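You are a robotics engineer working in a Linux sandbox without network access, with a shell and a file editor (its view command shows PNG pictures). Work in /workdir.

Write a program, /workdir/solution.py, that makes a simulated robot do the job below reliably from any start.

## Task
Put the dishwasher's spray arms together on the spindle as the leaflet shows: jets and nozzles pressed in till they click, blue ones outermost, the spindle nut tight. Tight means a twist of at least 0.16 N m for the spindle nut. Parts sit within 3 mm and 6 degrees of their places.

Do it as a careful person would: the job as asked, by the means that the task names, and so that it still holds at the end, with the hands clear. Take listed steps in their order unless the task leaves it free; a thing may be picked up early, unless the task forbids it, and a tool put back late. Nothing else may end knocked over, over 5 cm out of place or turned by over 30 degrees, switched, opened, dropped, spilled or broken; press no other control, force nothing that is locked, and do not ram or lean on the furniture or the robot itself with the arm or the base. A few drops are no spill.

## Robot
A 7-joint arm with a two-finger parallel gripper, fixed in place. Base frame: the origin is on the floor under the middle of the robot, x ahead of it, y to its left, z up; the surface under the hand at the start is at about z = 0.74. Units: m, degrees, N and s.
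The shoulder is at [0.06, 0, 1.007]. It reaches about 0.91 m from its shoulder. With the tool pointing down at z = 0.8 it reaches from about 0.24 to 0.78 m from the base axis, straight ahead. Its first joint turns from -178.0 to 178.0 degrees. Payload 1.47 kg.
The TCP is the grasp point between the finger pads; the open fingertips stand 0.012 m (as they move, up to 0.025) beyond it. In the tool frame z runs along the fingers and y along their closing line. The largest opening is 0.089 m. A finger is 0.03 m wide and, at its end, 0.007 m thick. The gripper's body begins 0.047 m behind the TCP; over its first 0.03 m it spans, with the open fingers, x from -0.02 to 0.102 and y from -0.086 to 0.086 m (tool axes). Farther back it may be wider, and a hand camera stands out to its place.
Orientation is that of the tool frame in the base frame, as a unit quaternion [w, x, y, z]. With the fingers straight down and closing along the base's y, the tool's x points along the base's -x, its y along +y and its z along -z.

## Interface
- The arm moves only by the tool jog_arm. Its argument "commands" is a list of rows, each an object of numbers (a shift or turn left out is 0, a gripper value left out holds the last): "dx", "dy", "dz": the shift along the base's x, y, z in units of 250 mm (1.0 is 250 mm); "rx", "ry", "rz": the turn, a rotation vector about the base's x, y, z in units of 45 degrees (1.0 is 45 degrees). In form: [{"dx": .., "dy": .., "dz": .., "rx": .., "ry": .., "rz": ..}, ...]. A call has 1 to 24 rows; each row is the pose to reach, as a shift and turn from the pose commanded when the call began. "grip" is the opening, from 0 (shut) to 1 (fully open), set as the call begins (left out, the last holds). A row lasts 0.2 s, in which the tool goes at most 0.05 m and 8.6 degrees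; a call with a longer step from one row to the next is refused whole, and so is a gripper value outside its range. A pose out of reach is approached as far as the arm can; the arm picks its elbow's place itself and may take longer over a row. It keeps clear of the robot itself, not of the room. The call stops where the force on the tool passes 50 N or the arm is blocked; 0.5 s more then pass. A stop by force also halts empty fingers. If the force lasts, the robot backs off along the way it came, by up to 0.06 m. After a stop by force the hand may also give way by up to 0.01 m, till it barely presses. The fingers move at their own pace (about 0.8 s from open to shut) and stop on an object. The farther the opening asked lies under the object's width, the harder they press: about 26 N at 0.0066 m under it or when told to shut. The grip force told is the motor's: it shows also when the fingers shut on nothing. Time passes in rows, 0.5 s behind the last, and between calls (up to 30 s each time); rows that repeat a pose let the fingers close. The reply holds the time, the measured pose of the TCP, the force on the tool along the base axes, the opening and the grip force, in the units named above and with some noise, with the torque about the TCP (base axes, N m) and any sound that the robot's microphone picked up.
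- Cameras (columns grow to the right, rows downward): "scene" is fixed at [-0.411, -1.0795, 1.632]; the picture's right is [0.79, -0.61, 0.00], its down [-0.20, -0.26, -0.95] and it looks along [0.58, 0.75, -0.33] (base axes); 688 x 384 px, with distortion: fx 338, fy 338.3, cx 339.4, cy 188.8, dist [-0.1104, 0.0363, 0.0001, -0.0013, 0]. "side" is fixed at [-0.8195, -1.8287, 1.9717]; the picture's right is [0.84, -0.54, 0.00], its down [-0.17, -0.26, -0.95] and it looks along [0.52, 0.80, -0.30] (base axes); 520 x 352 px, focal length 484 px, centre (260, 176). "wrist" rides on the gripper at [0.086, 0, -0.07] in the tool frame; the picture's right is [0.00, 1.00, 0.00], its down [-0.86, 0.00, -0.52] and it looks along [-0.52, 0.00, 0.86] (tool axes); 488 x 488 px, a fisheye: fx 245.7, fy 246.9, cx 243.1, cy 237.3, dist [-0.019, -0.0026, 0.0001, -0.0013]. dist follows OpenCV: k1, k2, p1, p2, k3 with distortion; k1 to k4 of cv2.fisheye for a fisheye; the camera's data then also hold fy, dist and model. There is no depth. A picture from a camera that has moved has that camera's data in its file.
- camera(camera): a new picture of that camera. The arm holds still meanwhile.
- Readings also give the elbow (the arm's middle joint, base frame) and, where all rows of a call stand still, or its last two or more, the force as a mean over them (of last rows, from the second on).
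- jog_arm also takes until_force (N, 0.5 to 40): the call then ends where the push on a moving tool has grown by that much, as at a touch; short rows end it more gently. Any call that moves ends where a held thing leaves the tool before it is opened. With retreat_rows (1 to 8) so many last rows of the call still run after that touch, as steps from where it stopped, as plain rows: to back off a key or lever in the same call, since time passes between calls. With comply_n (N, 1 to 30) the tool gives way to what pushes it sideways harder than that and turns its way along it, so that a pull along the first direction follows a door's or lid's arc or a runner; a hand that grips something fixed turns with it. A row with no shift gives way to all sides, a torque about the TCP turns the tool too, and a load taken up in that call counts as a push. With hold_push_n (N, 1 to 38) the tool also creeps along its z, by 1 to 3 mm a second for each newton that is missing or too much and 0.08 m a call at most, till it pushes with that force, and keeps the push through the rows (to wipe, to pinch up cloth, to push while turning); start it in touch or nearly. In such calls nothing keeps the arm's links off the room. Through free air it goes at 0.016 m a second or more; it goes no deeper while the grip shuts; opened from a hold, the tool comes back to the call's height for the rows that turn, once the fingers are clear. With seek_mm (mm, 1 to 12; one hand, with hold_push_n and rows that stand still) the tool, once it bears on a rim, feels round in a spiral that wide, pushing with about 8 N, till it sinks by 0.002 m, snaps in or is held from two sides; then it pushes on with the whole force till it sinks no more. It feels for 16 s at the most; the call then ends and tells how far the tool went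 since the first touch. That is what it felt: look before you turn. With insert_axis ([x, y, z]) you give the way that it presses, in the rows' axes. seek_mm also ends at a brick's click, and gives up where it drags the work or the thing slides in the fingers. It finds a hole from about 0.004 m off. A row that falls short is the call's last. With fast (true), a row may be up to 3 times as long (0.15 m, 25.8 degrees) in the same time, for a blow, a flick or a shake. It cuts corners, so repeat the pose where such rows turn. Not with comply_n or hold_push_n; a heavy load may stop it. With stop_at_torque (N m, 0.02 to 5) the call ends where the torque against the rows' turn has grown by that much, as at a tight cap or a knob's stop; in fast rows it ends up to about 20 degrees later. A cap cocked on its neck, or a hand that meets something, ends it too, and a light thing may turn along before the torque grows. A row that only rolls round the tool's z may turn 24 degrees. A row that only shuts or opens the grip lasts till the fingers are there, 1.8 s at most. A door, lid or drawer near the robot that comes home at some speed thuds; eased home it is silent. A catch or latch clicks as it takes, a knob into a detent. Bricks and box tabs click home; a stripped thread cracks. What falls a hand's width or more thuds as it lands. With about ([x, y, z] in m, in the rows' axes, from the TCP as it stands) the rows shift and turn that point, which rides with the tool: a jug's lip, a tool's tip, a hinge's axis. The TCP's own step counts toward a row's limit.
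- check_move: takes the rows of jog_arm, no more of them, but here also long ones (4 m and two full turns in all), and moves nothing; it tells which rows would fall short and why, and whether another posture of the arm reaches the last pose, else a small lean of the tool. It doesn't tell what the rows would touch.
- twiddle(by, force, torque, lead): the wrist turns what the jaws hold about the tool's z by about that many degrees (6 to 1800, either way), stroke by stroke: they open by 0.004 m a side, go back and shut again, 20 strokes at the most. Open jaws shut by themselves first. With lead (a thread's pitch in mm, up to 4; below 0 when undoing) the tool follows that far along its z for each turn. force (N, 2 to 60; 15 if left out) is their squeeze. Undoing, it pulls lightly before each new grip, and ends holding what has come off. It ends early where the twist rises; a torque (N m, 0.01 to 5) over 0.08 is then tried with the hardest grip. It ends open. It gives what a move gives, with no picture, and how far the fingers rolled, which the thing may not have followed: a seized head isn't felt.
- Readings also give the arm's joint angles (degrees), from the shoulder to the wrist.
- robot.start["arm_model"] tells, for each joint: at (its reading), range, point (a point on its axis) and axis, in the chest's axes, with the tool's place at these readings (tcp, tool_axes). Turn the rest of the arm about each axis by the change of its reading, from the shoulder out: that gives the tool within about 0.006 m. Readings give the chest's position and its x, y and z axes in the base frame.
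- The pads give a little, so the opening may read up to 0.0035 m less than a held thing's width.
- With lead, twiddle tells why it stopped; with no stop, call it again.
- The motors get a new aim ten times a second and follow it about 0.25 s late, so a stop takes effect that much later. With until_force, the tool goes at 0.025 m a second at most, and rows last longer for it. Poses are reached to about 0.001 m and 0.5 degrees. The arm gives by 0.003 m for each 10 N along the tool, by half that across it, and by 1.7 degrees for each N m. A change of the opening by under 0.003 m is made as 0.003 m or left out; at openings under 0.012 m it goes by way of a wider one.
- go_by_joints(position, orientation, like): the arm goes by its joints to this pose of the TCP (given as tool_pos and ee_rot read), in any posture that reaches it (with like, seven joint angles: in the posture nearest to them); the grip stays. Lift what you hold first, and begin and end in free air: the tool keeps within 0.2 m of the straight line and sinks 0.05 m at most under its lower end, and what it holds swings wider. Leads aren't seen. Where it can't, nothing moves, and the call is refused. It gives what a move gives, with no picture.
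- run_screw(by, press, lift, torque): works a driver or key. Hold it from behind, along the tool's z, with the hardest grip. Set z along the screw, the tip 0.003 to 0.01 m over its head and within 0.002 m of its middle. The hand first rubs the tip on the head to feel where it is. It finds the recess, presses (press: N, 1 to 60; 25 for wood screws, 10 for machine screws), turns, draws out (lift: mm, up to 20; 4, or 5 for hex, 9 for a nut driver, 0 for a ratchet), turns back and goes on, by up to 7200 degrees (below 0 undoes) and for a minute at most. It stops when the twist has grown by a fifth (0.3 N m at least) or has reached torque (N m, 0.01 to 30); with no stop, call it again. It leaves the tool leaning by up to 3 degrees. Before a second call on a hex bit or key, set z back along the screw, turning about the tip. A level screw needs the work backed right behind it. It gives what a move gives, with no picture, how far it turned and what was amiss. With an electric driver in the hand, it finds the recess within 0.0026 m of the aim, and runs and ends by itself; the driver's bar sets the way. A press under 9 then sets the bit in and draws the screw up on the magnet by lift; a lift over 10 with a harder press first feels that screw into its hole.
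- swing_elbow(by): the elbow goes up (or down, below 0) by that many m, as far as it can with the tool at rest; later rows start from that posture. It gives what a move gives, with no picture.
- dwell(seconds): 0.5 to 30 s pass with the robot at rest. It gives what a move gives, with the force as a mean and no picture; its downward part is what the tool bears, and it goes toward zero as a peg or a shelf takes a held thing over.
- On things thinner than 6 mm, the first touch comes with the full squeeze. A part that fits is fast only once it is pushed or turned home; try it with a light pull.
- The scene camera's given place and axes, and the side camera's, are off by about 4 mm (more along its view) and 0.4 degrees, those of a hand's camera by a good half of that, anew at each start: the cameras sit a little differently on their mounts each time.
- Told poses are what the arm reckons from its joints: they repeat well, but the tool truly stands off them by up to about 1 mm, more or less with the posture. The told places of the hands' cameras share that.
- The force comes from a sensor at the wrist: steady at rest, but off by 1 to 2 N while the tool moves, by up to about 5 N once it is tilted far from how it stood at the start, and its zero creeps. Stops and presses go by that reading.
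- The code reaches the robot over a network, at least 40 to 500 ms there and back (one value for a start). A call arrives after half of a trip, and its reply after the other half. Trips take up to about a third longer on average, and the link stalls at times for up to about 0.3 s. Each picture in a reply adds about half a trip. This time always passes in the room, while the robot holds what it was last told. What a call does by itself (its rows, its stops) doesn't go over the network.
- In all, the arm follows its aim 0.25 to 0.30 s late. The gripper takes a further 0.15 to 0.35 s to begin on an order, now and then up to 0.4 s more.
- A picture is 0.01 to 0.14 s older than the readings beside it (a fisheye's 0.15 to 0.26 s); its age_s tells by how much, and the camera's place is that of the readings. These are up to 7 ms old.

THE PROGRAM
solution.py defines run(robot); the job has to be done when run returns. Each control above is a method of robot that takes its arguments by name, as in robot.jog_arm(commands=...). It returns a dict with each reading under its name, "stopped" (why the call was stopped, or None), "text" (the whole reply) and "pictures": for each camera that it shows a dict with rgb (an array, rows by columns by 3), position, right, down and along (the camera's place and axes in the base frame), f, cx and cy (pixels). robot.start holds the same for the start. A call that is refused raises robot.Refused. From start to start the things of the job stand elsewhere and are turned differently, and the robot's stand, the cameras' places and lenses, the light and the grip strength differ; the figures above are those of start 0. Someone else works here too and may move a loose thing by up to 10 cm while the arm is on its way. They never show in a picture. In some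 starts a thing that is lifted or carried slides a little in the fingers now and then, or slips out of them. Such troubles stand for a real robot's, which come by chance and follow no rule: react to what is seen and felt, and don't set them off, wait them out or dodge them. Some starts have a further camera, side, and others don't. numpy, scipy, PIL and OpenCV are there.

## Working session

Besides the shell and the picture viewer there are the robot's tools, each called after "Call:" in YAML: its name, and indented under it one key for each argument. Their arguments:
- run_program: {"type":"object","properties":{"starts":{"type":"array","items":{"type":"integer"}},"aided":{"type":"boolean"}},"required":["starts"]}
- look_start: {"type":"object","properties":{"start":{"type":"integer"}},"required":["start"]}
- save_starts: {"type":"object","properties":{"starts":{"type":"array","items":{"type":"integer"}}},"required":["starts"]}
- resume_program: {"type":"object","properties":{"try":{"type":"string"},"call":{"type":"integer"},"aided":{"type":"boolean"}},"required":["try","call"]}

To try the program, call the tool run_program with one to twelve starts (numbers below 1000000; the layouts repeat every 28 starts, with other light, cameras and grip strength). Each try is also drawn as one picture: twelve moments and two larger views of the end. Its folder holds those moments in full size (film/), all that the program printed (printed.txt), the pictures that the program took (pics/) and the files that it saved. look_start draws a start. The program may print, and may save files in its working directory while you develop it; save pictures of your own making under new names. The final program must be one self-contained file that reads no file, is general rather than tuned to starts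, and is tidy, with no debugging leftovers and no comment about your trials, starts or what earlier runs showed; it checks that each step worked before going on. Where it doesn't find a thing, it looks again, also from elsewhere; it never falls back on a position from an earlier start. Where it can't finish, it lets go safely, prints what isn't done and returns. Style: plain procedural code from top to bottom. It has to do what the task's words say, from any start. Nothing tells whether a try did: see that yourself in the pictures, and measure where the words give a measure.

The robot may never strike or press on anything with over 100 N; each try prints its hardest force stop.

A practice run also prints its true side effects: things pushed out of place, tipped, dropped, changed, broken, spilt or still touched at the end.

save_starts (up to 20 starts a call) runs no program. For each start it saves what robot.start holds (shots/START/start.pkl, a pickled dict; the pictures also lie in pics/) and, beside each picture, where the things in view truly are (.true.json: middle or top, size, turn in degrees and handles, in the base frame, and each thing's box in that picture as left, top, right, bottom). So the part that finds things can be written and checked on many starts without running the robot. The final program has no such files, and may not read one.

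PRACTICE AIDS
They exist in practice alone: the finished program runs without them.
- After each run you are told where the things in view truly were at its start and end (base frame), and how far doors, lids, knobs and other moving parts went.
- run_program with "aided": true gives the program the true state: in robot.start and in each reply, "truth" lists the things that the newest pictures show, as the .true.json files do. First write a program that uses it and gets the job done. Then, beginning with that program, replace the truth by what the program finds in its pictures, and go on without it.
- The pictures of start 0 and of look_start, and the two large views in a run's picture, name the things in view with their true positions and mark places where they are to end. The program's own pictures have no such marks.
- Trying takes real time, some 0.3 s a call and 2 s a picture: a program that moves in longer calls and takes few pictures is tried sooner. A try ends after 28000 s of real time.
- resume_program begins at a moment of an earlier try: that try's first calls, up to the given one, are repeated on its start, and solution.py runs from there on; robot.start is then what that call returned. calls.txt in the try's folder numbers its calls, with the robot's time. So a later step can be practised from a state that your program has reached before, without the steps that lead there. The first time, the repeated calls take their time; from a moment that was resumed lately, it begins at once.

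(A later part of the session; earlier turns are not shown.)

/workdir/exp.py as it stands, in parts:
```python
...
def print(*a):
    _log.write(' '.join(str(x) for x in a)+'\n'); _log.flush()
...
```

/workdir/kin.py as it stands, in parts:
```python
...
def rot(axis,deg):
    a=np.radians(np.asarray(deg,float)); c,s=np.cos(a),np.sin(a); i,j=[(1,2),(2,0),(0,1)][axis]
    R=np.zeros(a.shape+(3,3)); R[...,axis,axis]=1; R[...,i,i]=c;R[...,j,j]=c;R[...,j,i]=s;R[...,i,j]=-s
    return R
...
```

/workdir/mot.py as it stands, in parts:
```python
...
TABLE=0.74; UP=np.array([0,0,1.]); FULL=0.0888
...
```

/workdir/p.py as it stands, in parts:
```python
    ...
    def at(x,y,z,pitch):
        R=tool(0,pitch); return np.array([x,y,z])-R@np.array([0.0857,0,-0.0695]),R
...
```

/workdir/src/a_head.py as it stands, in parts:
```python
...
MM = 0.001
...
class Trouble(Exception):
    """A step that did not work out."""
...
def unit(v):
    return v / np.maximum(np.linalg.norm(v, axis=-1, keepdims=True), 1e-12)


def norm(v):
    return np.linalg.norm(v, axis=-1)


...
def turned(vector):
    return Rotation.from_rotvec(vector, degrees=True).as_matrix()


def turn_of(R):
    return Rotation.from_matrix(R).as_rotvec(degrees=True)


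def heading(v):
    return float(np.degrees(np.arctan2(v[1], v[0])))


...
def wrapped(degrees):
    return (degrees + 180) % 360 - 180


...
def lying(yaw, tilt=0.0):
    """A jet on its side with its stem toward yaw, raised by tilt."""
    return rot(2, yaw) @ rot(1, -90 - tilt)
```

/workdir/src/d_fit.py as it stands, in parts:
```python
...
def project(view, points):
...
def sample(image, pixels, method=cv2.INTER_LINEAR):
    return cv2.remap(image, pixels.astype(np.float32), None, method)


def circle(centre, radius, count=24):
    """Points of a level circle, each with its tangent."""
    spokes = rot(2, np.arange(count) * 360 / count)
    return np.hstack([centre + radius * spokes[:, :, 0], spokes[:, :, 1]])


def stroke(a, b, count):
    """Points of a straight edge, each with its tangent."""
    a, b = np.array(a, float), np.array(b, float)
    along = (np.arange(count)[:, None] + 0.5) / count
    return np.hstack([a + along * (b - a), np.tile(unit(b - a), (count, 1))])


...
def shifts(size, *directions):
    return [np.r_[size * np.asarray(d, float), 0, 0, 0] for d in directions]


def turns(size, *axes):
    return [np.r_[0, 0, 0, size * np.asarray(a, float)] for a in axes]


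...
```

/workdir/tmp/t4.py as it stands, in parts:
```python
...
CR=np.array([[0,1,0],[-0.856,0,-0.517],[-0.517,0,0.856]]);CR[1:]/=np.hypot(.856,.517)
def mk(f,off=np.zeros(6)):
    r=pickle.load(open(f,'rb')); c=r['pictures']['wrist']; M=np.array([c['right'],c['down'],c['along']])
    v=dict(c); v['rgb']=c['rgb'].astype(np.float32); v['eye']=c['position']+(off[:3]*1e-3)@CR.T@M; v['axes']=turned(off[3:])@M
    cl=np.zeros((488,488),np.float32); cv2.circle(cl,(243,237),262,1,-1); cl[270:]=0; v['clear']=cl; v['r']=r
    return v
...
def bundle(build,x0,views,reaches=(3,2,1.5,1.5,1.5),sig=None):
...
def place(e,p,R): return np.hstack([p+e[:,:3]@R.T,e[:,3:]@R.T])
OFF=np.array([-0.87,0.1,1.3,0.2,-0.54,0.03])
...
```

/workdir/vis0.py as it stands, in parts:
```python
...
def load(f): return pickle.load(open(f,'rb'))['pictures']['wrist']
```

View /workdir/tmp/a.png

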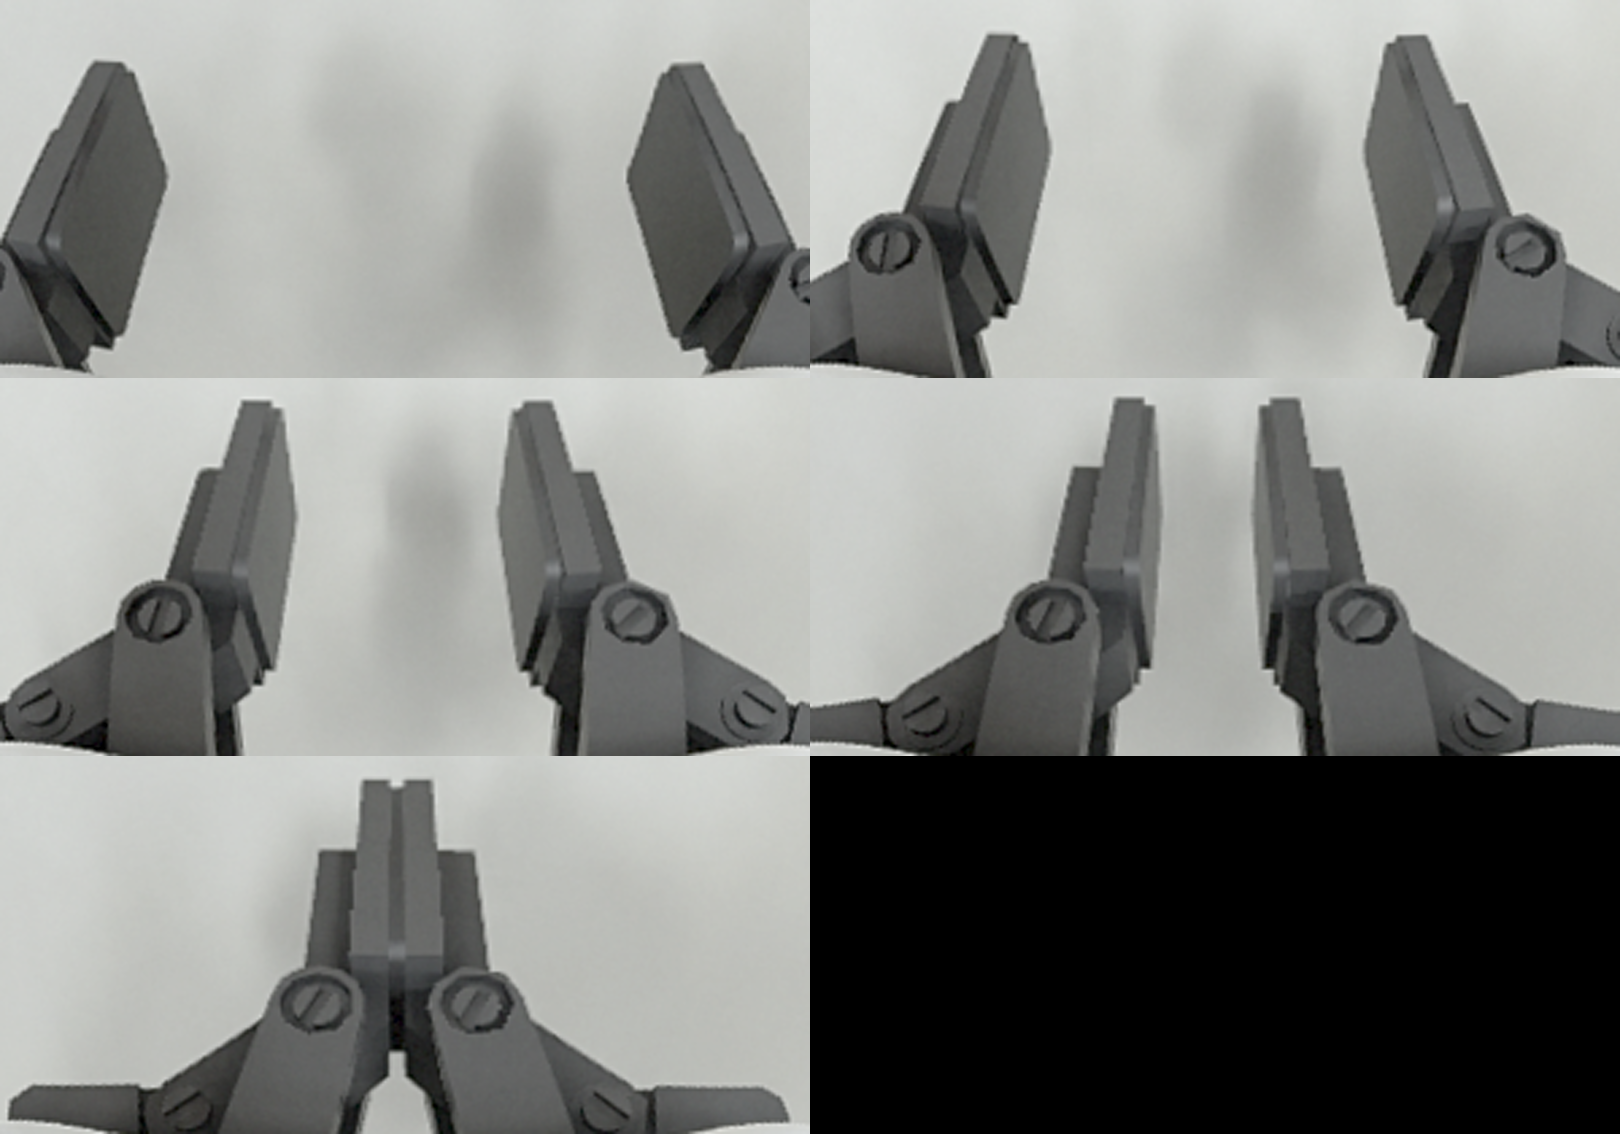

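```bash
cd /workdir; cat > tmp/t6.py <<'E'
exec(open('tmp/t4.py').read().split("if __name__")[0])
def tip_of(width): return np.sqrt(0.055**2-(width/2-0.009)**2)-0.030
def toolview(f,off):
    v=mk(f); v['clear']=np.ones((488,488),np.float32); return setoff(v,off)
def setoff(v,off):
    v=dict(v); v['eye']=np.array([0.0857,0,-0.0695])+off[:3]*MM; v['axes']=turned(off[3:6])@CR; return v
def fing(g,w,sw=0):
    ay,az,bx,cx,cy,dz=g[:6]; t=tip_of(w)/MM; h=w/2/MM; e=[]
    for s in (1,-1):
        if w>0.03: e+=[stroke([-11,s*(h+ay-sw),t+az],[11,s*(h+ay-sw),t+az],14),stroke([bx,s*(h+ay-sw),t-5],[bx,s*(h+ay-sw),t-30],14)]
        e+=[stroke([cx,s*(h+cy+sw),t-2],[cx,s*(h+cy+sw),t-14],12),stroke([cx,s*(h+3.2),t+dz+1.4*sw],[cx,s*(h+5.8),t+dz+1.4*sw],4)]
    e=np.vstack(e); e[:,:3]*=MM; return e
if __name__=='__main__':
    V=[toolview(f'runs/007_start0/{n}.pkl',OFF) for n in ('f1','f0.7','f0.45','f0.2','f0.0')]
    g0=[0,0,-15,16,7,0]
    r=bundle(lambda x,i:(setoff(V[i],OFF+np.r_[0,x[6],0,0,0,x[7]]),fing(x,V[i]['r']['pose']['width'])),g0+[0,0],V); print(*r,sep='\n')
    r=bundle(lambda x,i:(setoff(V[i],x[6:]),fing(x,V[i]['r']['pose']['width'])),g0+list(OFF),V,sig=np.r_[1,1,.1,.5,1,1,5,5,5,1,1,1]); print(*r,sep='\n')
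    for f in sorted(glob.glob('runs/007_start0/g?.pkl'))+sorted(glob.glob('runs/014_start0/s?.pkl'))+sorted(glob.glob('runs/009_start0/*.pkl')):
        v=mk(f); s=v['r']['pose']; w,x,y,z=s['ee_rot']; R=Rotation.from_quat([x,y,z,w]).as_matrix()
        print(f[5:],(v['eye']-s['tool_pos'])@R/MM,turn_of(CR.T@v['axes']@R))
E
python3 tmp/t6.py
```

```text
[ -0.07  -1.56 -13.8   16.54   6.79  -2.73  -0.04   0.11]
0.14606985250394336
[0.05 0.14 0.15 0.11 0.06 0.14 0.02 0.03]
[ -0.09   0.49 -14.99  15.38   6.79  -0.64  -2.2    0.42   3.26   0.08  -0.37   0.13]
0.14923449020290402
[0.05 1.26 0.13 0.22 0.05 1.26 0.28 0.19 1.3  0.21 0.09 0.03]
007_start0/g0.pkl [ 84.92   0.45 -69.52] [ 0.02  0.05 -0.06]
007_start0/g1.pkl [ 84.96  -0.34 -69.49] [-0.07  0.02 -0.06]
007_start0/g2.pkl [ 85.57   0.53 -69.17] [ 0.    0.08 -0.02]
007_start0/g3.pkl [ 85.86  -0.65 -69.48] [-0.06 -0.12  0.  ]
007_start0/g4.pkl [ 86.27  -0.3  -69.84] [ 0.02 -0.02 -0.03]
007_start0/g5.pkl [ 85.16   0.4  -69.17] [-0.03  0.01 -0.04]
007_start0/g6.pkl [ 84.69  -0.28 -69.83] [0.   0.02 0.03]
007_start0/g7.pkl [ 85.25   0.66 -69.69] [ 0.06  0.04 -0.06]
007_start0/g8.pkl [ 84.81   0.35 -69.71] [-0.08  0.06  0.01]
007_start0/g9.pkl [ 85.     0.63 -69.94] [ 0.02  0.03 -0.03]
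014_start0/s0.pkl [ 85.03   0.74 -69.62] [ 0.    0.1  -0.08]
014_start0/s1.pkl [ 84.91   0.51 -69.26] [-0.01  0.1  -0.06]
014_start0/s2.pkl [ 84.76   0.16 -69.54] [-0.16  0.03  0.05]
014_start0/s3.pkl [ 84.96   0.45 -69.9 ] [ 0.    0.05 -0.06]
014_start0/s4.pkl [ 85.83   0.14 -70.21] [ 0.02 -0.04  0.03]
014_start0/s5.pkl [ 85.36   0.51 -70.17] [-0.04  0.01 -0.03]
014_start0/s6.pkl [ 85.04   0.36 -69.43] [-0.08  0.07  0.02]
014_start0/s7.pkl [ 85.18   0.81 -69.53] [-0.16  0.07  0.04]
014_start0/s8.pkl [ 84.91   0.45 -69.55] [-0.06  0.06 -0.09]
014_start0/s9.pkl [ 85.02   0.58 -69.69] [-0.07  0.02 -0.09]
009_start0/bear1.pkl [ 85.18   1.04 -69.66] [-0.05  0.08 -0.1 ]
009_start0/bear2.pkl [ 85.22   1.03 -69.91] [-0.09  0.08 -0.05]
009_start0/bear3.pkl [ 85.08   0.69 -69.63] [ 0.01  0.02 -0.05]
009_start0/jet0.pkl [ 86.56   0.26 -69.56] [ 0.01 -0.02 -0.07]
009_start0/jet1.pkl [ 86.76   0.22 -69.47] [-0.01 -0.01 -0.09]
009_start0/jet2.pkl [ 86.2   -0.18 -69.63] [ 0.09 -0.02 -0.06]
009_start0/jet3.pkl [ 84.9    0.31 -70.98] [ 0.05  0.01 -0.07]
009_start0/jet4.pkl [ 84.5    0.22 -70.9 ] [ 0.09  0.03 -0.05]
009_start0/wide1.pkl [ 85.69   0.4  -69.23] [0.05 0.01 0.02]
009_start0/wide2.pkl [ 85.66   0.48 -69.37] [ 0.08  0.01 -0.1 ]
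009_start0/wide3.pkl [ 85.73   0.48 -69.09] [ 0.04  0.01 -0.11]
```

```bash
cd /workdir; cat > tmp/t7.py <<'E'
exec(open('tmp/t6.py').read().split("\nif __name__")[0])
# per start: fingers + rack bundle, both pose modes
def handpose(v,mode):
    if mode==0: R=(CR.T@v['axes']).T; return v['eye']-R@np.array([0.0857,0,-0.0695]),R
    s=v['r']['pose']; w,x,y,z=s['ee_rot']; return np.array(s['tool_pos']),(CR.T@v['axes']).T
def world(v,off,mode):
    p,R=handpose(v,mode); u=setoff(v,off); u['eye']=p+R@u['eye']; u['axes']=u['axes']@R.T; return u
RE=np.vstack([circle(np.array([a*.05,b*.05,0]),.0061,16) for a in range(-2,3) for b in (-.5,.5)])
G=[-0.08,0.0,-15,15.4,6.8,-1.1]
for d in sorted(glob.glob('runs/01[34]_*')):
    V=[mk(f'{d}/s{i}.pkl') for i in range(11)]; T=[toolview(f'{d}/s{i}.pkl',np.zeros(6)) for i in (0,3,8)]
    x,m,s=bundle(lambda x,i:(setoff(T[i],x),fing(G,0.0888,x[6])),np.zeros(7),T,(8,6,4,3,2,1.5,1.5),sig=np.r_[2,2,2,.25,.25,.25,.3])
    knob=[t['centre'] for v in V for t in v['r']['truth'] if t['name']=='red knob'][0]; rk=np.array([knob[0]+.1,knob[1]-.225,.755])
    U=[v for v in V if abs(v['eye'][1]-rk[1])<0.3]
    print(d[5:],'fingers',x,'%.2f'%m)
    for mode in (0,1):
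        def b(y,i):
            if i<len(U): return world(U[i],y,mode),place(RE,rk+y[7:10]*MM,rot(2,y[10]))
            return setoff(T[i-len(U)],y),fing(G,0.0888,y[6])
        y,m,s=bundle(b,np.r_[x,0,0,0,0],U+T,(3,2,1.5,1.5),sig=np.r_[2,2,2,.25,.25,.25,.3,5,5,5,1]); print('      mode',mode,y,'%.3f'%m)
E
python3 tmp/t7.py
```

```text
013_start1 fingers [-1.88 -1.28 -2.12  0.03 -0.14 -0.23 -0.07] 0.09
      mode 0 [-1.9  -0.86 -2.15  0.02  0.04 -0.26 -0.07 -0.17 -0.67 -1.08  0.07] 0.168
      mode 1 [-1.96 -0.84 -2.24 -0.04  0.02 -0.32 -0.07  0.24 -0.55 -0.99 -0.13] 0.169
013_start11 fingers [-0.77  0.45 -1.79  0.26 -0.13  0.06 -0.02] 0.10
      mode 0 [-1.11  0.65 -2.18 -0.01 -0.05  0.02 -0.    0.56 -0.09 -0.51 -0.06] 0.183
      mode 1 [-0.94  0.73 -1.99  0.12  0.    0.06 -0.01  0.25 -0.09 -1.07 -0.04] 0.150
013_start3 fingers [-0.71  1.83 -0.25  0.01 -0.03 -0.18 -0.04] 0.06
      mode 0 [-0.84  2.5  -0.37 -0.08  0.23 -0.31 -0.04  0.63  0.21 -0.32 -0.18] 0.134
      mode 1 [-0.59  2.   -0.12  0.11  0.01 -0.26 -0.05  0.75  0.74 -1.8  -0.09] 0.123
013_start4 fingers [-3.45 -0.54  2.17 -0.09 -0.31 -0.16 -0.07] 0.07
      mode 0 [-3.78 -0.76  1.8  -0.37 -0.41 -0.14 -0.05 -0.82 -0.12 -1.49  0.02] 0.123
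      mode 1 [-3.87 -0.58  1.68 -0.45 -0.32 -0.15 -0.05  0.49 -0.   -1.    0.02] 0.120
014_start0 fingers [-2.22  0.65  2.76  0.06 -0.26  0.11 -0.  ] 0.07
      mode 0 [-2.06  0.36  2.94  0.2  -0.38  0.16 -0.01 -1.08 -0.33 -1.7  -0.08] 0.109
      mode 1 [-2.11  0.27  2.88  0.15 -0.43  0.13 -0.01 -0.03 -0.31 -1.48 -0.08] 0.094
014_start13 fingers [-1.12 -2.6  -1.47  0.02 -0.    0.11 -0.06] 0.08
      mode 0 [-1.31 -2.68 -1.68 -0.12 -0.    0.2  -0.06 -0.49  0.25 -0.71 -0.06] 0.157
      mode 1 [-1.3  -2.72 -1.66 -0.12 -0.04  0.16 -0.06  0.17 -0.18 -0.94 -0.1 ] 0.150
014_start15 fingers [-1.03  3.08  0.64  0.14 -0.09  0.07 -0.02] 0.10
      mode 0 [-1.16  2.8   0.46  0.03 -0.22  0.08 -0.01  0.26  0.71 -0.28 -0.07] 0.111
      mode 1 [-1.1   2.76  0.53  0.08 -0.26  0.03 -0.02  0.66 -0.33 -0.34 -0.15] 0.129
014_start18 fingers [ 0.91 -0.53  0.64 -0.02 -0.08 -0.   -0.17] 0.08
      mode 0 [ 0.99 -0.3   0.73  0.05  0.03 -0.   -0.18  0.05  0.41 -2.79 -0.04] 0.276
      mode 1 [ 0.98 -0.46  0.72  0.04 -0.03  0.04 -0.18 -0.27 -0.08 -1.8   0.02] 0.305
014_start22 fingers [ 1.    1.01 -0.44  0.02  0.    0.1  -0.06] 0.08
      mode 0 [ 0.52  0.81 -1.   -0.36 -0.04  0.21 -0.05 -0.6  -0.5  -0.53  0.13] 0.240
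      mode 1 [ 0.48  1.06 -1.03 -0.4   0.05  0.15 -0.04 -0.47 -0.07 -0.42  0.04] 0.228
014_start25 fingers [-1.93 -1.8   3.5   0.03 -0.1   0.1  -0.04] 0.09
      mode 0 [-2.04 -1.31  3.35 -0.06  0.13  0.09 -0.04  1.11  1.72 -1.    0.03] 0.151
      mode 1 [-1.86 -1.21  3.56  0.09  0.16  0.06 -0.05  0.06  1.57 -1.58 -0.09] 0.174
014_start7 fingers [-1.04 -0.47  1.23 -0.15 -0.02  0.2  -0.05] 0.07
      mode 0 [-0.98 -0.59  1.27 -0.11 -0.08  0.2  -0.05 -0.48  1.06 -1.22  0.04] 0.137
      mode 1 [-1.05 -0.36  1.21 -0.16  0.01  0.16 -0.05  0.24  0.55 -1.1  -0.02] 0.139
014_start9 fingers [-0.07  0.99  0.14  0.2  -0.14  0.19 -0.01] 0.10
      mode 0 [-0.25  1.42 -0.06  0.07  0.05  0.16 -0.01 -1.28  0.17 -1.61 -0.03] 0.123
      mode 1 [-0.29  1.26 -0.12  0.03 -0.04  0.12 -0.01 -0.37 -0.16 -1.36 -0.1 ] 0.124
```

```bash
cd /workdir/src && cat > e_shapes.py <<'E'

# ---------------------------------------------------------------- the shapes (mm, upright, from the face that they seat on)

JET = [(3.4, -10), (4.8, -8.3), (4.8, 0), (9, 0), (9, 12), (7, 14)]
PROFILES = {
    'grey jet': JET,
    'blue jet': JET,
    'nozzle': [(2.5, -10), (3.8, -8.3), (3.8, 0), (7.5, 0), (7.5, 11), (5.5, 13)],
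    'ring': [(18, 0), (18, 10)],
    'spacer': [(12, 0), (12, 24)],
    'nut': [(16, 0), (16, 18)],
    'spindle': [(45, 0), (45, 7), (20, 7), (20, 35), (6, 35), (6, 112), (4, 112), (4, 126)],
}
RIMS = {'ring': [(18, 10), (6.7, 10)], 'spacer': [(12, 24), (6.7, 24)], 'nut': [(4.5, 18)],
        'spindle': [(45, 7), (20, 35), (4, 126)]}
PLUGS = ('grey jet', 'blue jet', 'nozzle')
ARMS = {
    'wide arm': dict(reach=180, side=18, deck=18, hub=17, top=24, bore=5.15, holes=(50, 100, 150), rings=(150,)),
    'narrow arm': dict(reach=155, side=12, deck=14, hub=11, top=18, bore=4.2, holes=(60, 125), rings=()),
}
COUNTS = {'ring': 1, 'wide arm': 1, 'grey jet': 4, 'blue jet': 2, 'spacer': 1, 'narrow arm': 1, 'nozzle': 4, 'nut': 1}
RACK_HOLES = [np.array([x, y, 14]) * MM for x in range(-100, 101, 50) for y in (-25, 25)]


def in_metres(edges):
    return np.vstack(edges) * [MM, MM, MM, 1, 1, 1]


def frame(x, y, z, long, short):
    return ([stroke([-x, s * y, z], [x, s * y, z], long) for s in (1, -1)]
            + [stroke([s * x, -y, z], [s * x, y, z], short) for s in (1, -1)])


def arm_edges(reach, side, deck, hub, top, bore, holes, rings):
    return in_metres(frame(reach - 12, side, deck, 50, 10) + [circle(top * Z, hub), circle(top * Z, 6.7)]
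                     + [circle(s * x * X + deck * Z, bore) for x in holes for s in (1, -1)]
                     + [circle(s * x * X + deck * Z, 12.4) for x in rings for s in (1, -1)])


WIRES = {kind: arm_edges(**sizes) for kind, sizes in ARMS.items()}
WIRES['rack'] = in_metres(frame(125, 45, 14, 50, 20) + [circle(hole / MM, 6.1, 12) for hole in RACK_HOLES])
WIRES['foot'] = in_metres([circle(7 * Z, 45, 90)])
WIRES['leaflet'] = in_metres([stroke([0, -210, 3], [0, 210, 3], 100)])

E
cat > f_see.py <<'E'

# ---------------------------------------------------------------- pictures

CAMERA_AT = np.array([0.0857, 0, -0.0695])
CAMERA_AXES = np.array([Y, -rot(1, -31.13)[:, 0], rot(1, -31.13)[:, 2]])


def corners(low, high):
    return np.array([[x, y, z] for x in (low[0], high[0]) for y in (low[1], high[1]) for z in (low[2], high[2])])


def blot(mask, view, points):
    """Blanks what the hull of the points covers in a picture."""
    hull = cv2.convexHull(np.clip(project(view, points), -2000, 2000).astype(np.float32))
    cv2.fillConvexPoly(mask, np.round(hull * 8).astype(np.int32), 0, cv2.LINE_8, 3)


def make_view(picture, p, width):
    """A wrist picture with its corrected place, and masks of what the lens and the fingers leave free."""
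    R = np.array([picture['right'], picture['down'], picture['along']]).T @ CAMERA_AXES
    view = {key: picture[key] for key in ('f', 'fy', 'cx', 'cy', 'dist')}
    view.update(rgb=picture['rgb'].astype(np.float32), p=p, R=R, eye=p + R @ WORLD['eye'], axes=WORLD['axes'] @ R.T)
    rows, columns = np.indices(view['rgb'].shape[:2])
    view['open'] = ((np.hypot(columns - view['cx'], rows - view['cy']) < 250) & (rows < 380)).astype(np.float32)
    view['clear'] = view['open'].copy()
    half, tip = width / 2 / MM, tip_of(width) / MM
    for s in (1, -1):
        for low, high in (((-16, half - 1, tip - 40), (17, half + 8, tip + 1)), ((-10, half, tip - 45), (12, half + 13, tip - 14)),
                          ((-18, half - 2, -45), (20, half + 20, tip - 37)), ((-18, 5, -50), (20, half + 45, tip - 50))):
            blot(view['clear'], view, p + corners(low, high) * [MM, s * MM, MM] @ R.T)
    return view


def finger_edges(width):
    half, tip, edges = width / 2 / MM, tip_of(width) / MM, []
    for s in (1, -1):
        edges += [stroke([-11, s * half, tip], [11, s * half, tip], 14),
                  stroke([-15, s * half, tip - 5], [-15, s * half, tip - 30], 14),
                  stroke([15.4, s * (half + 6.8), tip - 2], [15.4, s * (half + 6.8), tip - 14], 12),
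                  stroke([15.4, s * (half + 3.2), tip - 1.1], [15.4, s * (half + 5.8), tip - 1.1], 6)]
    return in_metres(edges)


def calibrate(views, width):
    """Finds how the camera sits on its mount, from where the open fingers show in its pictures."""
    WIRES['fingers'] = finger_edges(width)
    seen = [dict(v, eye=np.zeros(3), axes=CAMERA_AXES, clear=v['open']) for v in views]
    p, R, support = fit('fingers', -CAMERA_AT, EYE3, seen, shifts(2 * MM, X, Y, Z) + turns(0.15, X, Y, Z), (9, 7, 5, 3, 2, 1.5, 1.5))
    if support < 0.5:
        raise Trouble('the fingers do not show clearly in the wrist camera')
    WORLD['eye'], WORLD['axes'] = -p @ R, CAMERA_AXES @ R


def level_grid(low, high, step, z):
    x, y = np.meshgrid(np.arange(low[0], high[0], step), np.arange(low[1], high[1], step), indexing='ij')
    return np.stack([x, y, np.full_like(x, z)], -1)


def worth(view, points):
    """How much a picture tells about these points: more from near by and from straight above."""
    away = view['eye'] - points
    steep = away[..., 2] / norm(away)
    return np.clip(steep - 0.45, 0, 1) * steep * (0.3 / np.maximum(norm(away), 0.15)) ** 2


def search(kind, views, low, high, yaws, avoid=()):
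    """The best match of a flat outline with the edges in all the pictures, among places from low to high."""
    wire, step = WIRES[kind], 2 * MM
    rim = int(norm(wire[:, :2]).max() / step) + 2
    grid = level_grid(np.array(low) - rim * step, np.array(high) + rim * step, step, TABLE + np.median(wire[:, 2]))
    field, total = 0, 0.02
    for view in views:
        pixels = project(view, grid)
        flat = sample(view['rgb'], pixels)
        slope = cv2.Sobel(flat, -1, 0, 1) + 1j * cv2.Sobel(flat, -1, 1, 0)
        weight = worth(view, grid) * cv2.erode(sample(view['clear'], pixels), np.ones((5, 5)))
        field = field + weight * (slope ** 2).sum(2) / ((np.abs(slope) ** 2).sum(2) + 50 ** 2)
        total = total + weight
    field = (field / total * (clearance(grid[..., None, :], 0, avoid) > 0.004)).astype(np.complex64)
    best = (-1, None, None)
    for yaw in yaws:
        R = rot(2, yaw)
        stencil = np.zeros((2 * rim + 1, 2 * rim + 1), np.complex64)
        cells = np.round(wire[:, :3] @ R.T / step).astype(int) + rim
        np.add.at(stencil, (cells[:, 0], cells[:, 1]), -(wire[:, 3:] @ R.T @ [1, 1j, 0]) ** 2 / len(wire))
        score = sum(cv2.matchTemplate(part(field).copy(), part(stencil).copy(), cv2.TM_CCORR) for part in (np.real, np.imag))
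        i, j = np.unravel_index(score.argmax(), score.shape)
        if score[i, j] > best[0]:
            best = (float(score[i, j]), np.r_[grid[i + rim, j + rim, :2], TABLE], R)
    return best


def tints(view):
    """How red, blue, brass-coloured and dark each pixel is, beside the table's own colour."""
    if 'tints' not in view:
        logs = np.log(cv2.GaussianBlur(view['rgb'], (0, 0), 0.6) + 10)
        light = logs.mean(2)
        plain = (view['clear'] > 0) & (np.ptp(logs, axis=2) < 0.3)
        plain &= light >= np.percentile(light[plain], 30)
        r, g, b = np.moveaxis(logs - np.median(logs[plain], 0), -1, 0)
        span = int(0.05 * view['f'] / (view['eye'][2] - TABLE)) | 1
        lit = np.minimum(cv2.morphologyEx(light, cv2.MORPH_CLOSE, np.ones((span, span))), np.percentile(light[plain], 70))
        red, blue = np.clip((r - g - 0.2) / 0.3, 0, 1), np.clip((b - r - 0.33) / 0.3, 0, 1)
        brass = np.clip((g - b - 0.1) / 0.3, 0, 1) * (1 - red)
        dull = np.clip((lit - light - 0.12) / 0.2, 0, 1) * (1 - np.maximum(np.maximum(red, blue), brass))
        dull *= np.clip(np.maximum((b - r) / 0.1, (lit - light - 0.4) / 0.3), 0.3, 1)
        view['tints'] = dict(red=red, blue=blue, brass=brass, dull=dull, shade=np.median(light[plain]) - light)
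    return view['tints']


TINTS = {'red': ('ring',), 'blue': ('blue jet',), 'brass': ('nozzle',), 'dull': ('grey jet', 'spacer', 'nut')}


def ways_to_rest(kind):
    """The turns in which a part can rest on a level top, each with the offset from its middle to its origin."""
    (_, bottom), *_, (_, top) = PROFILES[kind]
    if kind in PLUGS:
        ways = [lying(yaw) for yaw in range(0, 360, 15)] + [rot(0, 180)]
    else:
        ways = [EYE3] + [lying(yaw) for yaw in range(0, 180, 15)]
    for R in ways:
        up = (top - bottom) / 2 if abs(R[2, 2]) > 0.5 else girth(kind) / 2 / MM
        yield R, (up * Z - R[:, 2] * (top + bottom) / 2) * MM


def girth(kind):
    return 2 * MM * (ARMS[kind]['side'] if kind in ARMS else max(r for r, _ in PROFILES[kind]))


def silhouette(kind, p, R, view, grid):
    """What a round part covers of a level grid, as the picture has it."""
    mask, step = np.zeros(grid.shape[:2], np.uint8), grid[1, 0, 0] - grid[0, 0, 0]
    hoops = [p + circle(h * MM * Z, r * MM, 16)[:, :3] @ R.T for r, h in PROFILES[kind]]
    for pair in zip(hoops, hoops[1:]):
        ray = np.vstack(pair) - view['eye']
        cells = (view['eye'] + ray * (grid[0, 0, 2] - view['eye'][2]) / ray[:, 2:] - grid[0, 0])[:, 1::-1] / step
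        cv2.fillConvexPoly(mask, np.round(cv2.convexHull(cells.astype(np.float32)) * 8).astype(np.int32), 1, cv2.LINE_8, 3)
    return mask


def identify(tint, spot, views):
    """The part of this tint, and its pose, whose silhouette best fills a patch of the pictures."""
    views = sorted(views, key=lambda v: -worth(v, spot) * sample(v['bare'], project(v, circle(spot, 0.01)[None, :, :3])).mean())[:2]
    grid = level_grid(spot - 0.0405, spot + 0.0405, MM, spot[2])
    patches = []
    for view in views:
        pixels = project(view, grid)
        patches.append(((2 * sample(tints(view)[tint], pixels) - 1) * sample(view['bare'], pixels)).astype(np.float32))
    shares = np.array([worth(v, spot) for v in views]) + 1e-6
    found = []
    for kind in TINTS[tint]:
        guesses = []
        for R, offset in ways_to_rest(kind):
            p, score = np.r_[spot[:2], TABLE] + offset, 0
            for view, patch, share in zip(views, patches, shares / shares.sum()):
                inside = silhouette(kind, p, R, view, grid[9:-9, 9:-9])
                stencil = 2 * inside.astype(np.float32) - cv2.dilate(inside, np.ones((7, 7)))
                score = score + share * cv2.matchTemplate(patch, stencil, cv2.TM_CCORR) / max(np.abs(stencil).sum(), 1)
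            i, j = np.unravel_index(score.argmax(), score.shape)
            guesses.append((float(score[i, j]), p + np.array([i - 9, j - 9, 0]) * MM, R))
        for match, p, R in sorted(guesses, key=lambda g: -g[0])[:3]:
            if match > 0.3:
                p, R, support = fit(kind, p, R, views, resting_freedoms(R))
                found.append(dict(kind=kind, p=p, R=R, match=match, support=support, merit=match + support,
                                  shade=float(np.median(sample(tints(views[0])['shade'], project(views[0], circle(p + R[:, 2] * 0.007, 0.004 if kind in PLUGS else 0.009)[None, :, :3]))))))
    return max(found, key=lambda part: part['merit'], default=None)


def resting_freedoms(R):
    freedoms = shifts(3 * MM, X, Y) + shifts(0.5 * MM, Z)
    return freedoms if abs(R[2, 2]) > 0.7 else freedoms + turns(10, Z) + turns(2, unit(np.cross(Z, R[:, 2])))


def small_parts(views, low, high):
    """The rings, sleeves, nuts, jets and nozzles that lie on the table between two corners."""
    grid = level_grid(low, high, 2 * MM, TABLE + 0.009)
    for view in views:
        view['bare'] = view['clear'].copy()
        for name, solid in solids().items():
            if name != 'table' and not isinstance(name, int):
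                blot(view['bare'], view, hull_of(solid, 0.001))
    pixels = [project(v, grid) for v in views]
    weights = [worth(v, grid) * sample(v['bare'], at) for v, at in zip(views, pixels)]
    parts = []
    for tint in TINTS:
        mosaic = sum(w * sample(tints(v)[tint], at) for v, at, w in zip(views, pixels, weights)) / (sum(weights) + 0.02)
        mosaic = cv2.GaussianBlur(mosaic, (0, 0), 4.5 if tint in ('red', 'dull') else 2.5)
        for i, j in np.argwhere((mosaic == ndimage.maximum_filter(mosaic, 9)) & (mosaic > 0.18)):
            parts.append(identify(tint, grid[i, j], views))
    return [part for part in parts if part]

E
cat > c_world.py <<'E'

# ---------------------------------------------------------------- what stands where

WORLD = {}


def tip_of(width):
    """How far the fingertips stand beyond the TCP at this opening."""
    return np.sqrt(0.055 ** 2 - (width / 2 - 0.009) ** 2) - 0.030


def block(centre, half, R=EYE3):
    return np.array(centre, float), R, np.array(half, float), 0.0


def drum(p, R, radius, bottom, top):
    return p + R[:, 2] * (top + bottom) / 2, R, np.array([0, 0, (top - bottom) / 2]), radius


def hull_of(solid, margin=0.0):
    centre, R, half, radius = solid
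    half = half + margin
    if radius:
        return centre + np.vstack([circle(s * half[2] * Z, radius + margin, 16)[:, :3] for s in (1, -1)]) @ R.T
    return centre + corners(-half, half) @ R.T


def solids():
    return WORLD['solids']


def clearance(points, radii, among):
    """The least gap between sets of balls and the given solids."""
    least = np.ones(points.shape[:-2])
    for centre, R, half, radius in among:
        d = np.abs((points - centre) @ R) - half
        flat = np.hypot(np.maximum(d[..., 0], 0), np.maximum(d[..., 1], 0)) + np.minimum(np.maximum(d[..., 0], d[..., 1]), 0) - radius
        gap = np.hypot(np.maximum(flat, 0), np.maximum(d[..., 2], 0)) + np.minimum(np.maximum(flat, d[..., 2]), 0)
        least = np.minimum(least, (gap - radii).min(-1))
    return least

E
cd /workdir; cat > tmp/t8.py <<'E'
import pickle,glob,sys,time
for f in ('a_head','c_world','d_fit','e_shapes','f_see'): exec(open(f'src/{f}.py').read())
np.set_printoptions(precision=1,suppress=True,linewidth=170)
def views_of(d,names):
    rs=[pickle.load(open(f'{d}/{n}.pkl','rb')) for n in names]
    return [make_view(r['pictures']['wrist'],np.array(r['pose']['tool_pos']),r['pose']['width']) for r in rs],rs
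def prep(d):
    WORLD.update(eye=CAMERA_AT,axes=CAMERA_AXES,solids={})
    V,rs=views_of(d,['s0','s3','s8']); calibrate(V,rs[0]['pose']['width'])
    V,rs=views_of(d,[f's{i}' for i in range(1,11)])
    T={}
    for r in rs:
        for t in r['truth']: T[t['name'],tuple(t['centre'])]=t
    return V,list(T.values())
if __name__=='__main__':
  for d in sorted(glob.glob('runs/01[34]_*')):
    t0=time.time(); V,T=prep(d); S=WORLD['solids']
    knob=[t['centre'] for t in T if t['name']=='red knob'][0]; sp=np.array([knob[0]+.1,knob[1]-.49,.74])
    flatf=shifts(3*MM,X,Y)+shifts(.5*MM,Z)
    s,p,R=search('rack',V,(0.5,-0.3),(0.8,0.55),range(-6,7,2)); p,R,q=fit('rack',p,R,V,flatf+turns(2,Z)); print(d[5:],'rack %.2f %.2f'%(s,q),(p-sp)/MM,'%.1f'%heading(R[:,0]),end=' | ')
    S['rack']=block(p+0.007*Z,[.125,.045,.007],R)
    s,p,R=search('foot',V,(0.5,p[1]-0.45),(0.8,p[1]),[0],S.values()); p,R,q=fit('spindle',p,R,[v for v in V if worth(v,p)>0.1],flatf); print('spindle %.2f %.2f'%(s,q),(p-sp)/MM,end=' | ')
    S['foot']=drum(p,R,.045,0,.007); S['boss']=drum(p,R,.02,0,.035); S['shaft']=drum(p,R,.006,0,.126)
    for kind,name in (('wide arm','wide wash arm'),('narrow arm','narrow rinse arm')):
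        s,p,R=search(kind,V,(0.3,sp[1]-0.45),(0.9,sp[1]+0.45),np.arange(0,180,1.5),S.values()); p,R,q=fit(kind,p,R,[v for v in V if worth(v,p)>0.1],flatf+turns(2,Z))
        t=[t for t in T if t['name']==name][0]; print(kind,'%.2f %.2f'%(s,q),(p-np.r_[t['centre'][:2],.74])/MM,'%.1f'%(wrapped(2*(heading(R[:,0])-t['yaw']))/2),end=' | ')
        a=ARMS[kind]; S[kind]=block(p+a['deck']*MM/2*Z,np.array([a['reach'],a['side']+1,a['deck']/2])*MM,R)
    s,p,R=search('leaflet',V,(sp[0]+.1,sp[1]-0.3),(1.0,sp[1]+0.2),range(-10,11),S.values()); print('leaf %.2f'%s,(p-sp)/MM,'%.0f'%heading(R[:,0]),'%.1fs'%(time.time()-t0))
    L=R@rot(1,30); S['leaf']=block(p+L@[0.05,0,.152],[.05,.215,.156],L)
    pickle.dump(S,open(f'tmp/S{d[5:]}.pkl','wb'))
E
python3 tmp/t8.py
```

```text
013_start1 rack 0.92 0.96 [  0.4 264.2   0. ] -0.0 | spindle 0.76 0.55 [-0.1 -0.2 -2.1] | wide arm 0.83 0.89 [-0.6  0.  -2.3] -0.2 | narrow arm 0.79 0.80 [ 0.  -0.9 -1.1] 0.2 | leaf 0.90 [150. -28.   0.] -2 5.8s
013_start11 rack 0.92 0.96 [  0.6 264.8  -0.1] -0.0 | spindle 0.76 0.59 [ 0.1 -0.2 -1.4] | wide arm 0.82 0.91 [ 0.3 -0.  -1.7] -0.1 | narrow arm 0.73 0.90 [ 0.2 -0.2 -1.3] 0.3 | leaf 0.94 [146.   2.   0.] 1 4.9s
013_start3 rack 0.91 0.95 [  1.  265.8  -1. ] -0.1 | spindle 0.75 0.61 [ 0.9  0.4 -2.2] | wide arm 0.79 0.74 [ 0.1  0.7 -1.9] 0.1 | narrow arm 0.78 0.97 [ 0.9 -0.4 -1.6] 0.2 | leaf 0.93 [170.  20.   0.] -1 4.9s
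013_start4 rack 0.92 0.89 [ -0.9 265.7   0. ] -0.1 | spindle 0.73 0.57 [-0.6  0.5 -3.1] | wide arm 0.82 0.89 [-1.   0.6 -2.3] 0.2 | narrow arm 0.72 0.91 [-1.3  1.  -2.3] -0.2 | leaf 0.95 [166.   0.   0.] 0 4.0s
014_start0 rack 0.91 0.85 [  0.4 265.8  -0.4] -0.3 | spindle 0.70 0.54 [-0.5  0.4 -1.9] | wide arm 0.74 0.77 [ 0.   1.4 -1.7] -0.1 | narrow arm 0.73 0.77 [-0.1  0.6 -1.9] -0.5 | leaf 0.90 [ 160. -110.    0.] -1 5.2s
014_start13 rack 0.94 0.99 [ -0.  264.9  -0.2] -0.1 | spindle 0.71 0.54 [ 0.   0.  -1.8] | wide arm 0.76 0.92 [ 0.3  0.2 -1.9] -0.2 | narrow arm 0.79 0.94 [-0.7 -0.4 -1.5] -0.4 | leaf 0.94 [164.  28.   0.] 0 4.2s
014_start15 rack 0.92 0.97 [  0.8 265.6   0.5] -0.2 | spindle 0.68 0.60 [ 0.7 -0.2 -1. ] | wide arm 0.79 0.94 [ 0.5  0.1 -1. ] 0.4 | narrow arm 0.76 0.95 [ 0.9  0.3 -0.8] 0.1 | leaf 0.94 [170.  -2.   0.] 0 5.0s
014_start18 rack 0.94 0.85 [  0.2 264.8  -0.8] 0.0 | spindle 0.69 0.44 [-0.7 -0.  -1.1] | wide arm 0.74 0.75 [-0.2  1.1 -2.4] -0.5 | narrow arm 0.74 0.84 [-0.5  0.5 -2.5] -0.2 | leaf 0.93 [150. -20.   0.] 4 3.8s
014_start22 rack 0.93 0.81 [ -1.5 264.7  -0.1] -0.1 | spindle 0.69 0.44 [-0.8  0.6 -1.4] | wide arm 0.73 0.86 [-1.1  0.7 -2.1] 0.2 | narrow arm 0.56 0.75 [-1.6  2.  -3.6] -0.3 | leaf 0.92 [148. -12.   0.] 2 3.8s
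014_start25 rack 0.91 0.93 [  0.4 266.   -0.6] -0.0 | spindle 0.74 0.62 [ 0.5  0.3 -2.3] | wide arm 0.76 0.88 [ 0.3  1.3 -2. ] -0.1 | narrow arm 0.69 0.83 [ 1.  -0.1 -1.3] 0.3 | leaf 0.95 [168.   0.   0.] 0 3.9s
014_start7 rack 0.93 0.99 [ -0.3 265.6  -0.4] -0.0 | spindle 0.71 0.64 [-0.2  0.5 -2.3] | wide arm 0.81 0.93 [-0.4  0.1 -2. ] 0.2 | narrow arm 0.78 0.92 [-0.4  0.4 -1.5] 0.0 | leaf 0.90 [158. -70.   0.] 3 3.8s
014_start9 rack 0.94 0.99 [ -0.4 265.   -0.5] -0.1 | spindle 0.71 0.63 [-0.4  0.1 -1.8] | wide arm 0.79 0.92 [-0.6  0.6 -2.1] -0.3 | narrow arm 0.73 0.91 [-0.5  0.  -2.3] -0.0 | leaf 0.94 [168.  -2.   0.] 0 4.0s
```

```bash
cd /workdir; cat > tmp/t9.py <<'E'
exec(open('tmp/t8.py').read().split("if __name__")[0])
E=[]
for s in range(28):
    r=pickle.load(open(f'shots/{s}/start.pkl','rb')); WORLD.update(eye=CAMERA_AT,axes=CAMERA_AXES,solids={})
    try: calibrate([make_view(r['pictures']['wrist'],np.array(r['tool_pos']),r['width'])],r['width'])
    except Trouble: continue
    E.append(np.r_[(WORLD['eye']-CAMERA_AT)/MM,turn_of(WORLD['axes']@CAMERA_AXES.T)])
np.set_printoptions(precision=2); E=np.array(E); print(len(E),E.mean(0),E.std(0))
names={'ring':'bearing ring','spacer':'spacer sleeve','nut':'spindle nut'}
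for d in sorted(glob.glob('runs/01[34]_*')):
    V,T=prep(d); o=[]
    for k,n in names.items():
        t=[t for t in T if t['name']==n][0]; p=np.r_[t['centre'][:2],.74]
        q,R,s=fit(k,p,EYE3,[v for v in V if worth(v,p)>0.1],shifts(3*MM,X,Y,Z)); o.append((q-p)/MM)
    print(d,*o,(WORLD['eye']-CAMERA_AT)/MM)
E
python3 tmp/t9.py
```

```text
28 [-1.08  0.77  0.6  -0.01 -0.01 -0.  ] [1.45 1.4  2.29 0.02 0.03 0.09]
runs/013_start1 [ 0.26  0.24 -2.65] [ 0.39  0.24 -2.73] [ 0.24  0.05 -3.35] [-1.77 -1.16 -2.32]
runs/013_start11 [ 0.58 -0.05 -2.06] [ 0.3  -0.36 -1.67] [ 0.06  0.27 -2.5 ] [-0.98  0.72 -2.18]
runs/013_start3 [ 0.41 -0.41 -2.31] [ 1.07 -0.6  -2.43] [ 0.65  0.   -2.98] [-0.73  1.8  -0.19]
runs/013_start4 [-0.24  0.74 -2.96] [-1.09  0.97 -3.12] [-0.92  0.31 -3.66] [-3.29 -0.12  2.25]
runs/014_start0 [-0.24  1.6  -2.78] [-0.46  1.82 -1.69] [ 0.06  0.36 -1.99] [-2.15  1.11  2.66]
runs/014_start13 [-0.08  0.85 -1.81] [-0.4   0.41 -2.41] [-0.71  0.33 -2.42] [-1.08 -2.53 -1.53]
runs/014_start15 [ 0.64 -0.14 -0.65] [ 0.79  0.07 -1.56] [ 0.77 -0.26 -1.54] [-1.09  3.26  0.44]
runs/014_start18 [-0.35  1.36 -4.58] [-0.98  0.02 -4.21] [ 0.26  0.56 -4.91] [ 0.88 -0.38  0.72]
runs/014_start22 [-0.99  1.66 -2.91] [-0.83  1.29 -4.68] [-0.98  1.45 -4.55] [ 0.94  1.05 -0.38]
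runs/014_start25 [ 1.25 -0.28 -1.67] [ 0.62  0.38 -2.31] [ 1.08  0.51 -2.27] [-1.96 -1.62  3.54]
runs/014_start7 [-0.18  0.43 -2.66] [-0.19  0.13 -2.89] [-0.32  0.68 -2.62] [-0.8  -0.36  1.38]
runs/014_start9 [-0.33  0.54 -2.71] [-0.35  0.24 -3.07] [-0.16  0.56 -2.94] [-0.18  1.31 -0.15]
```

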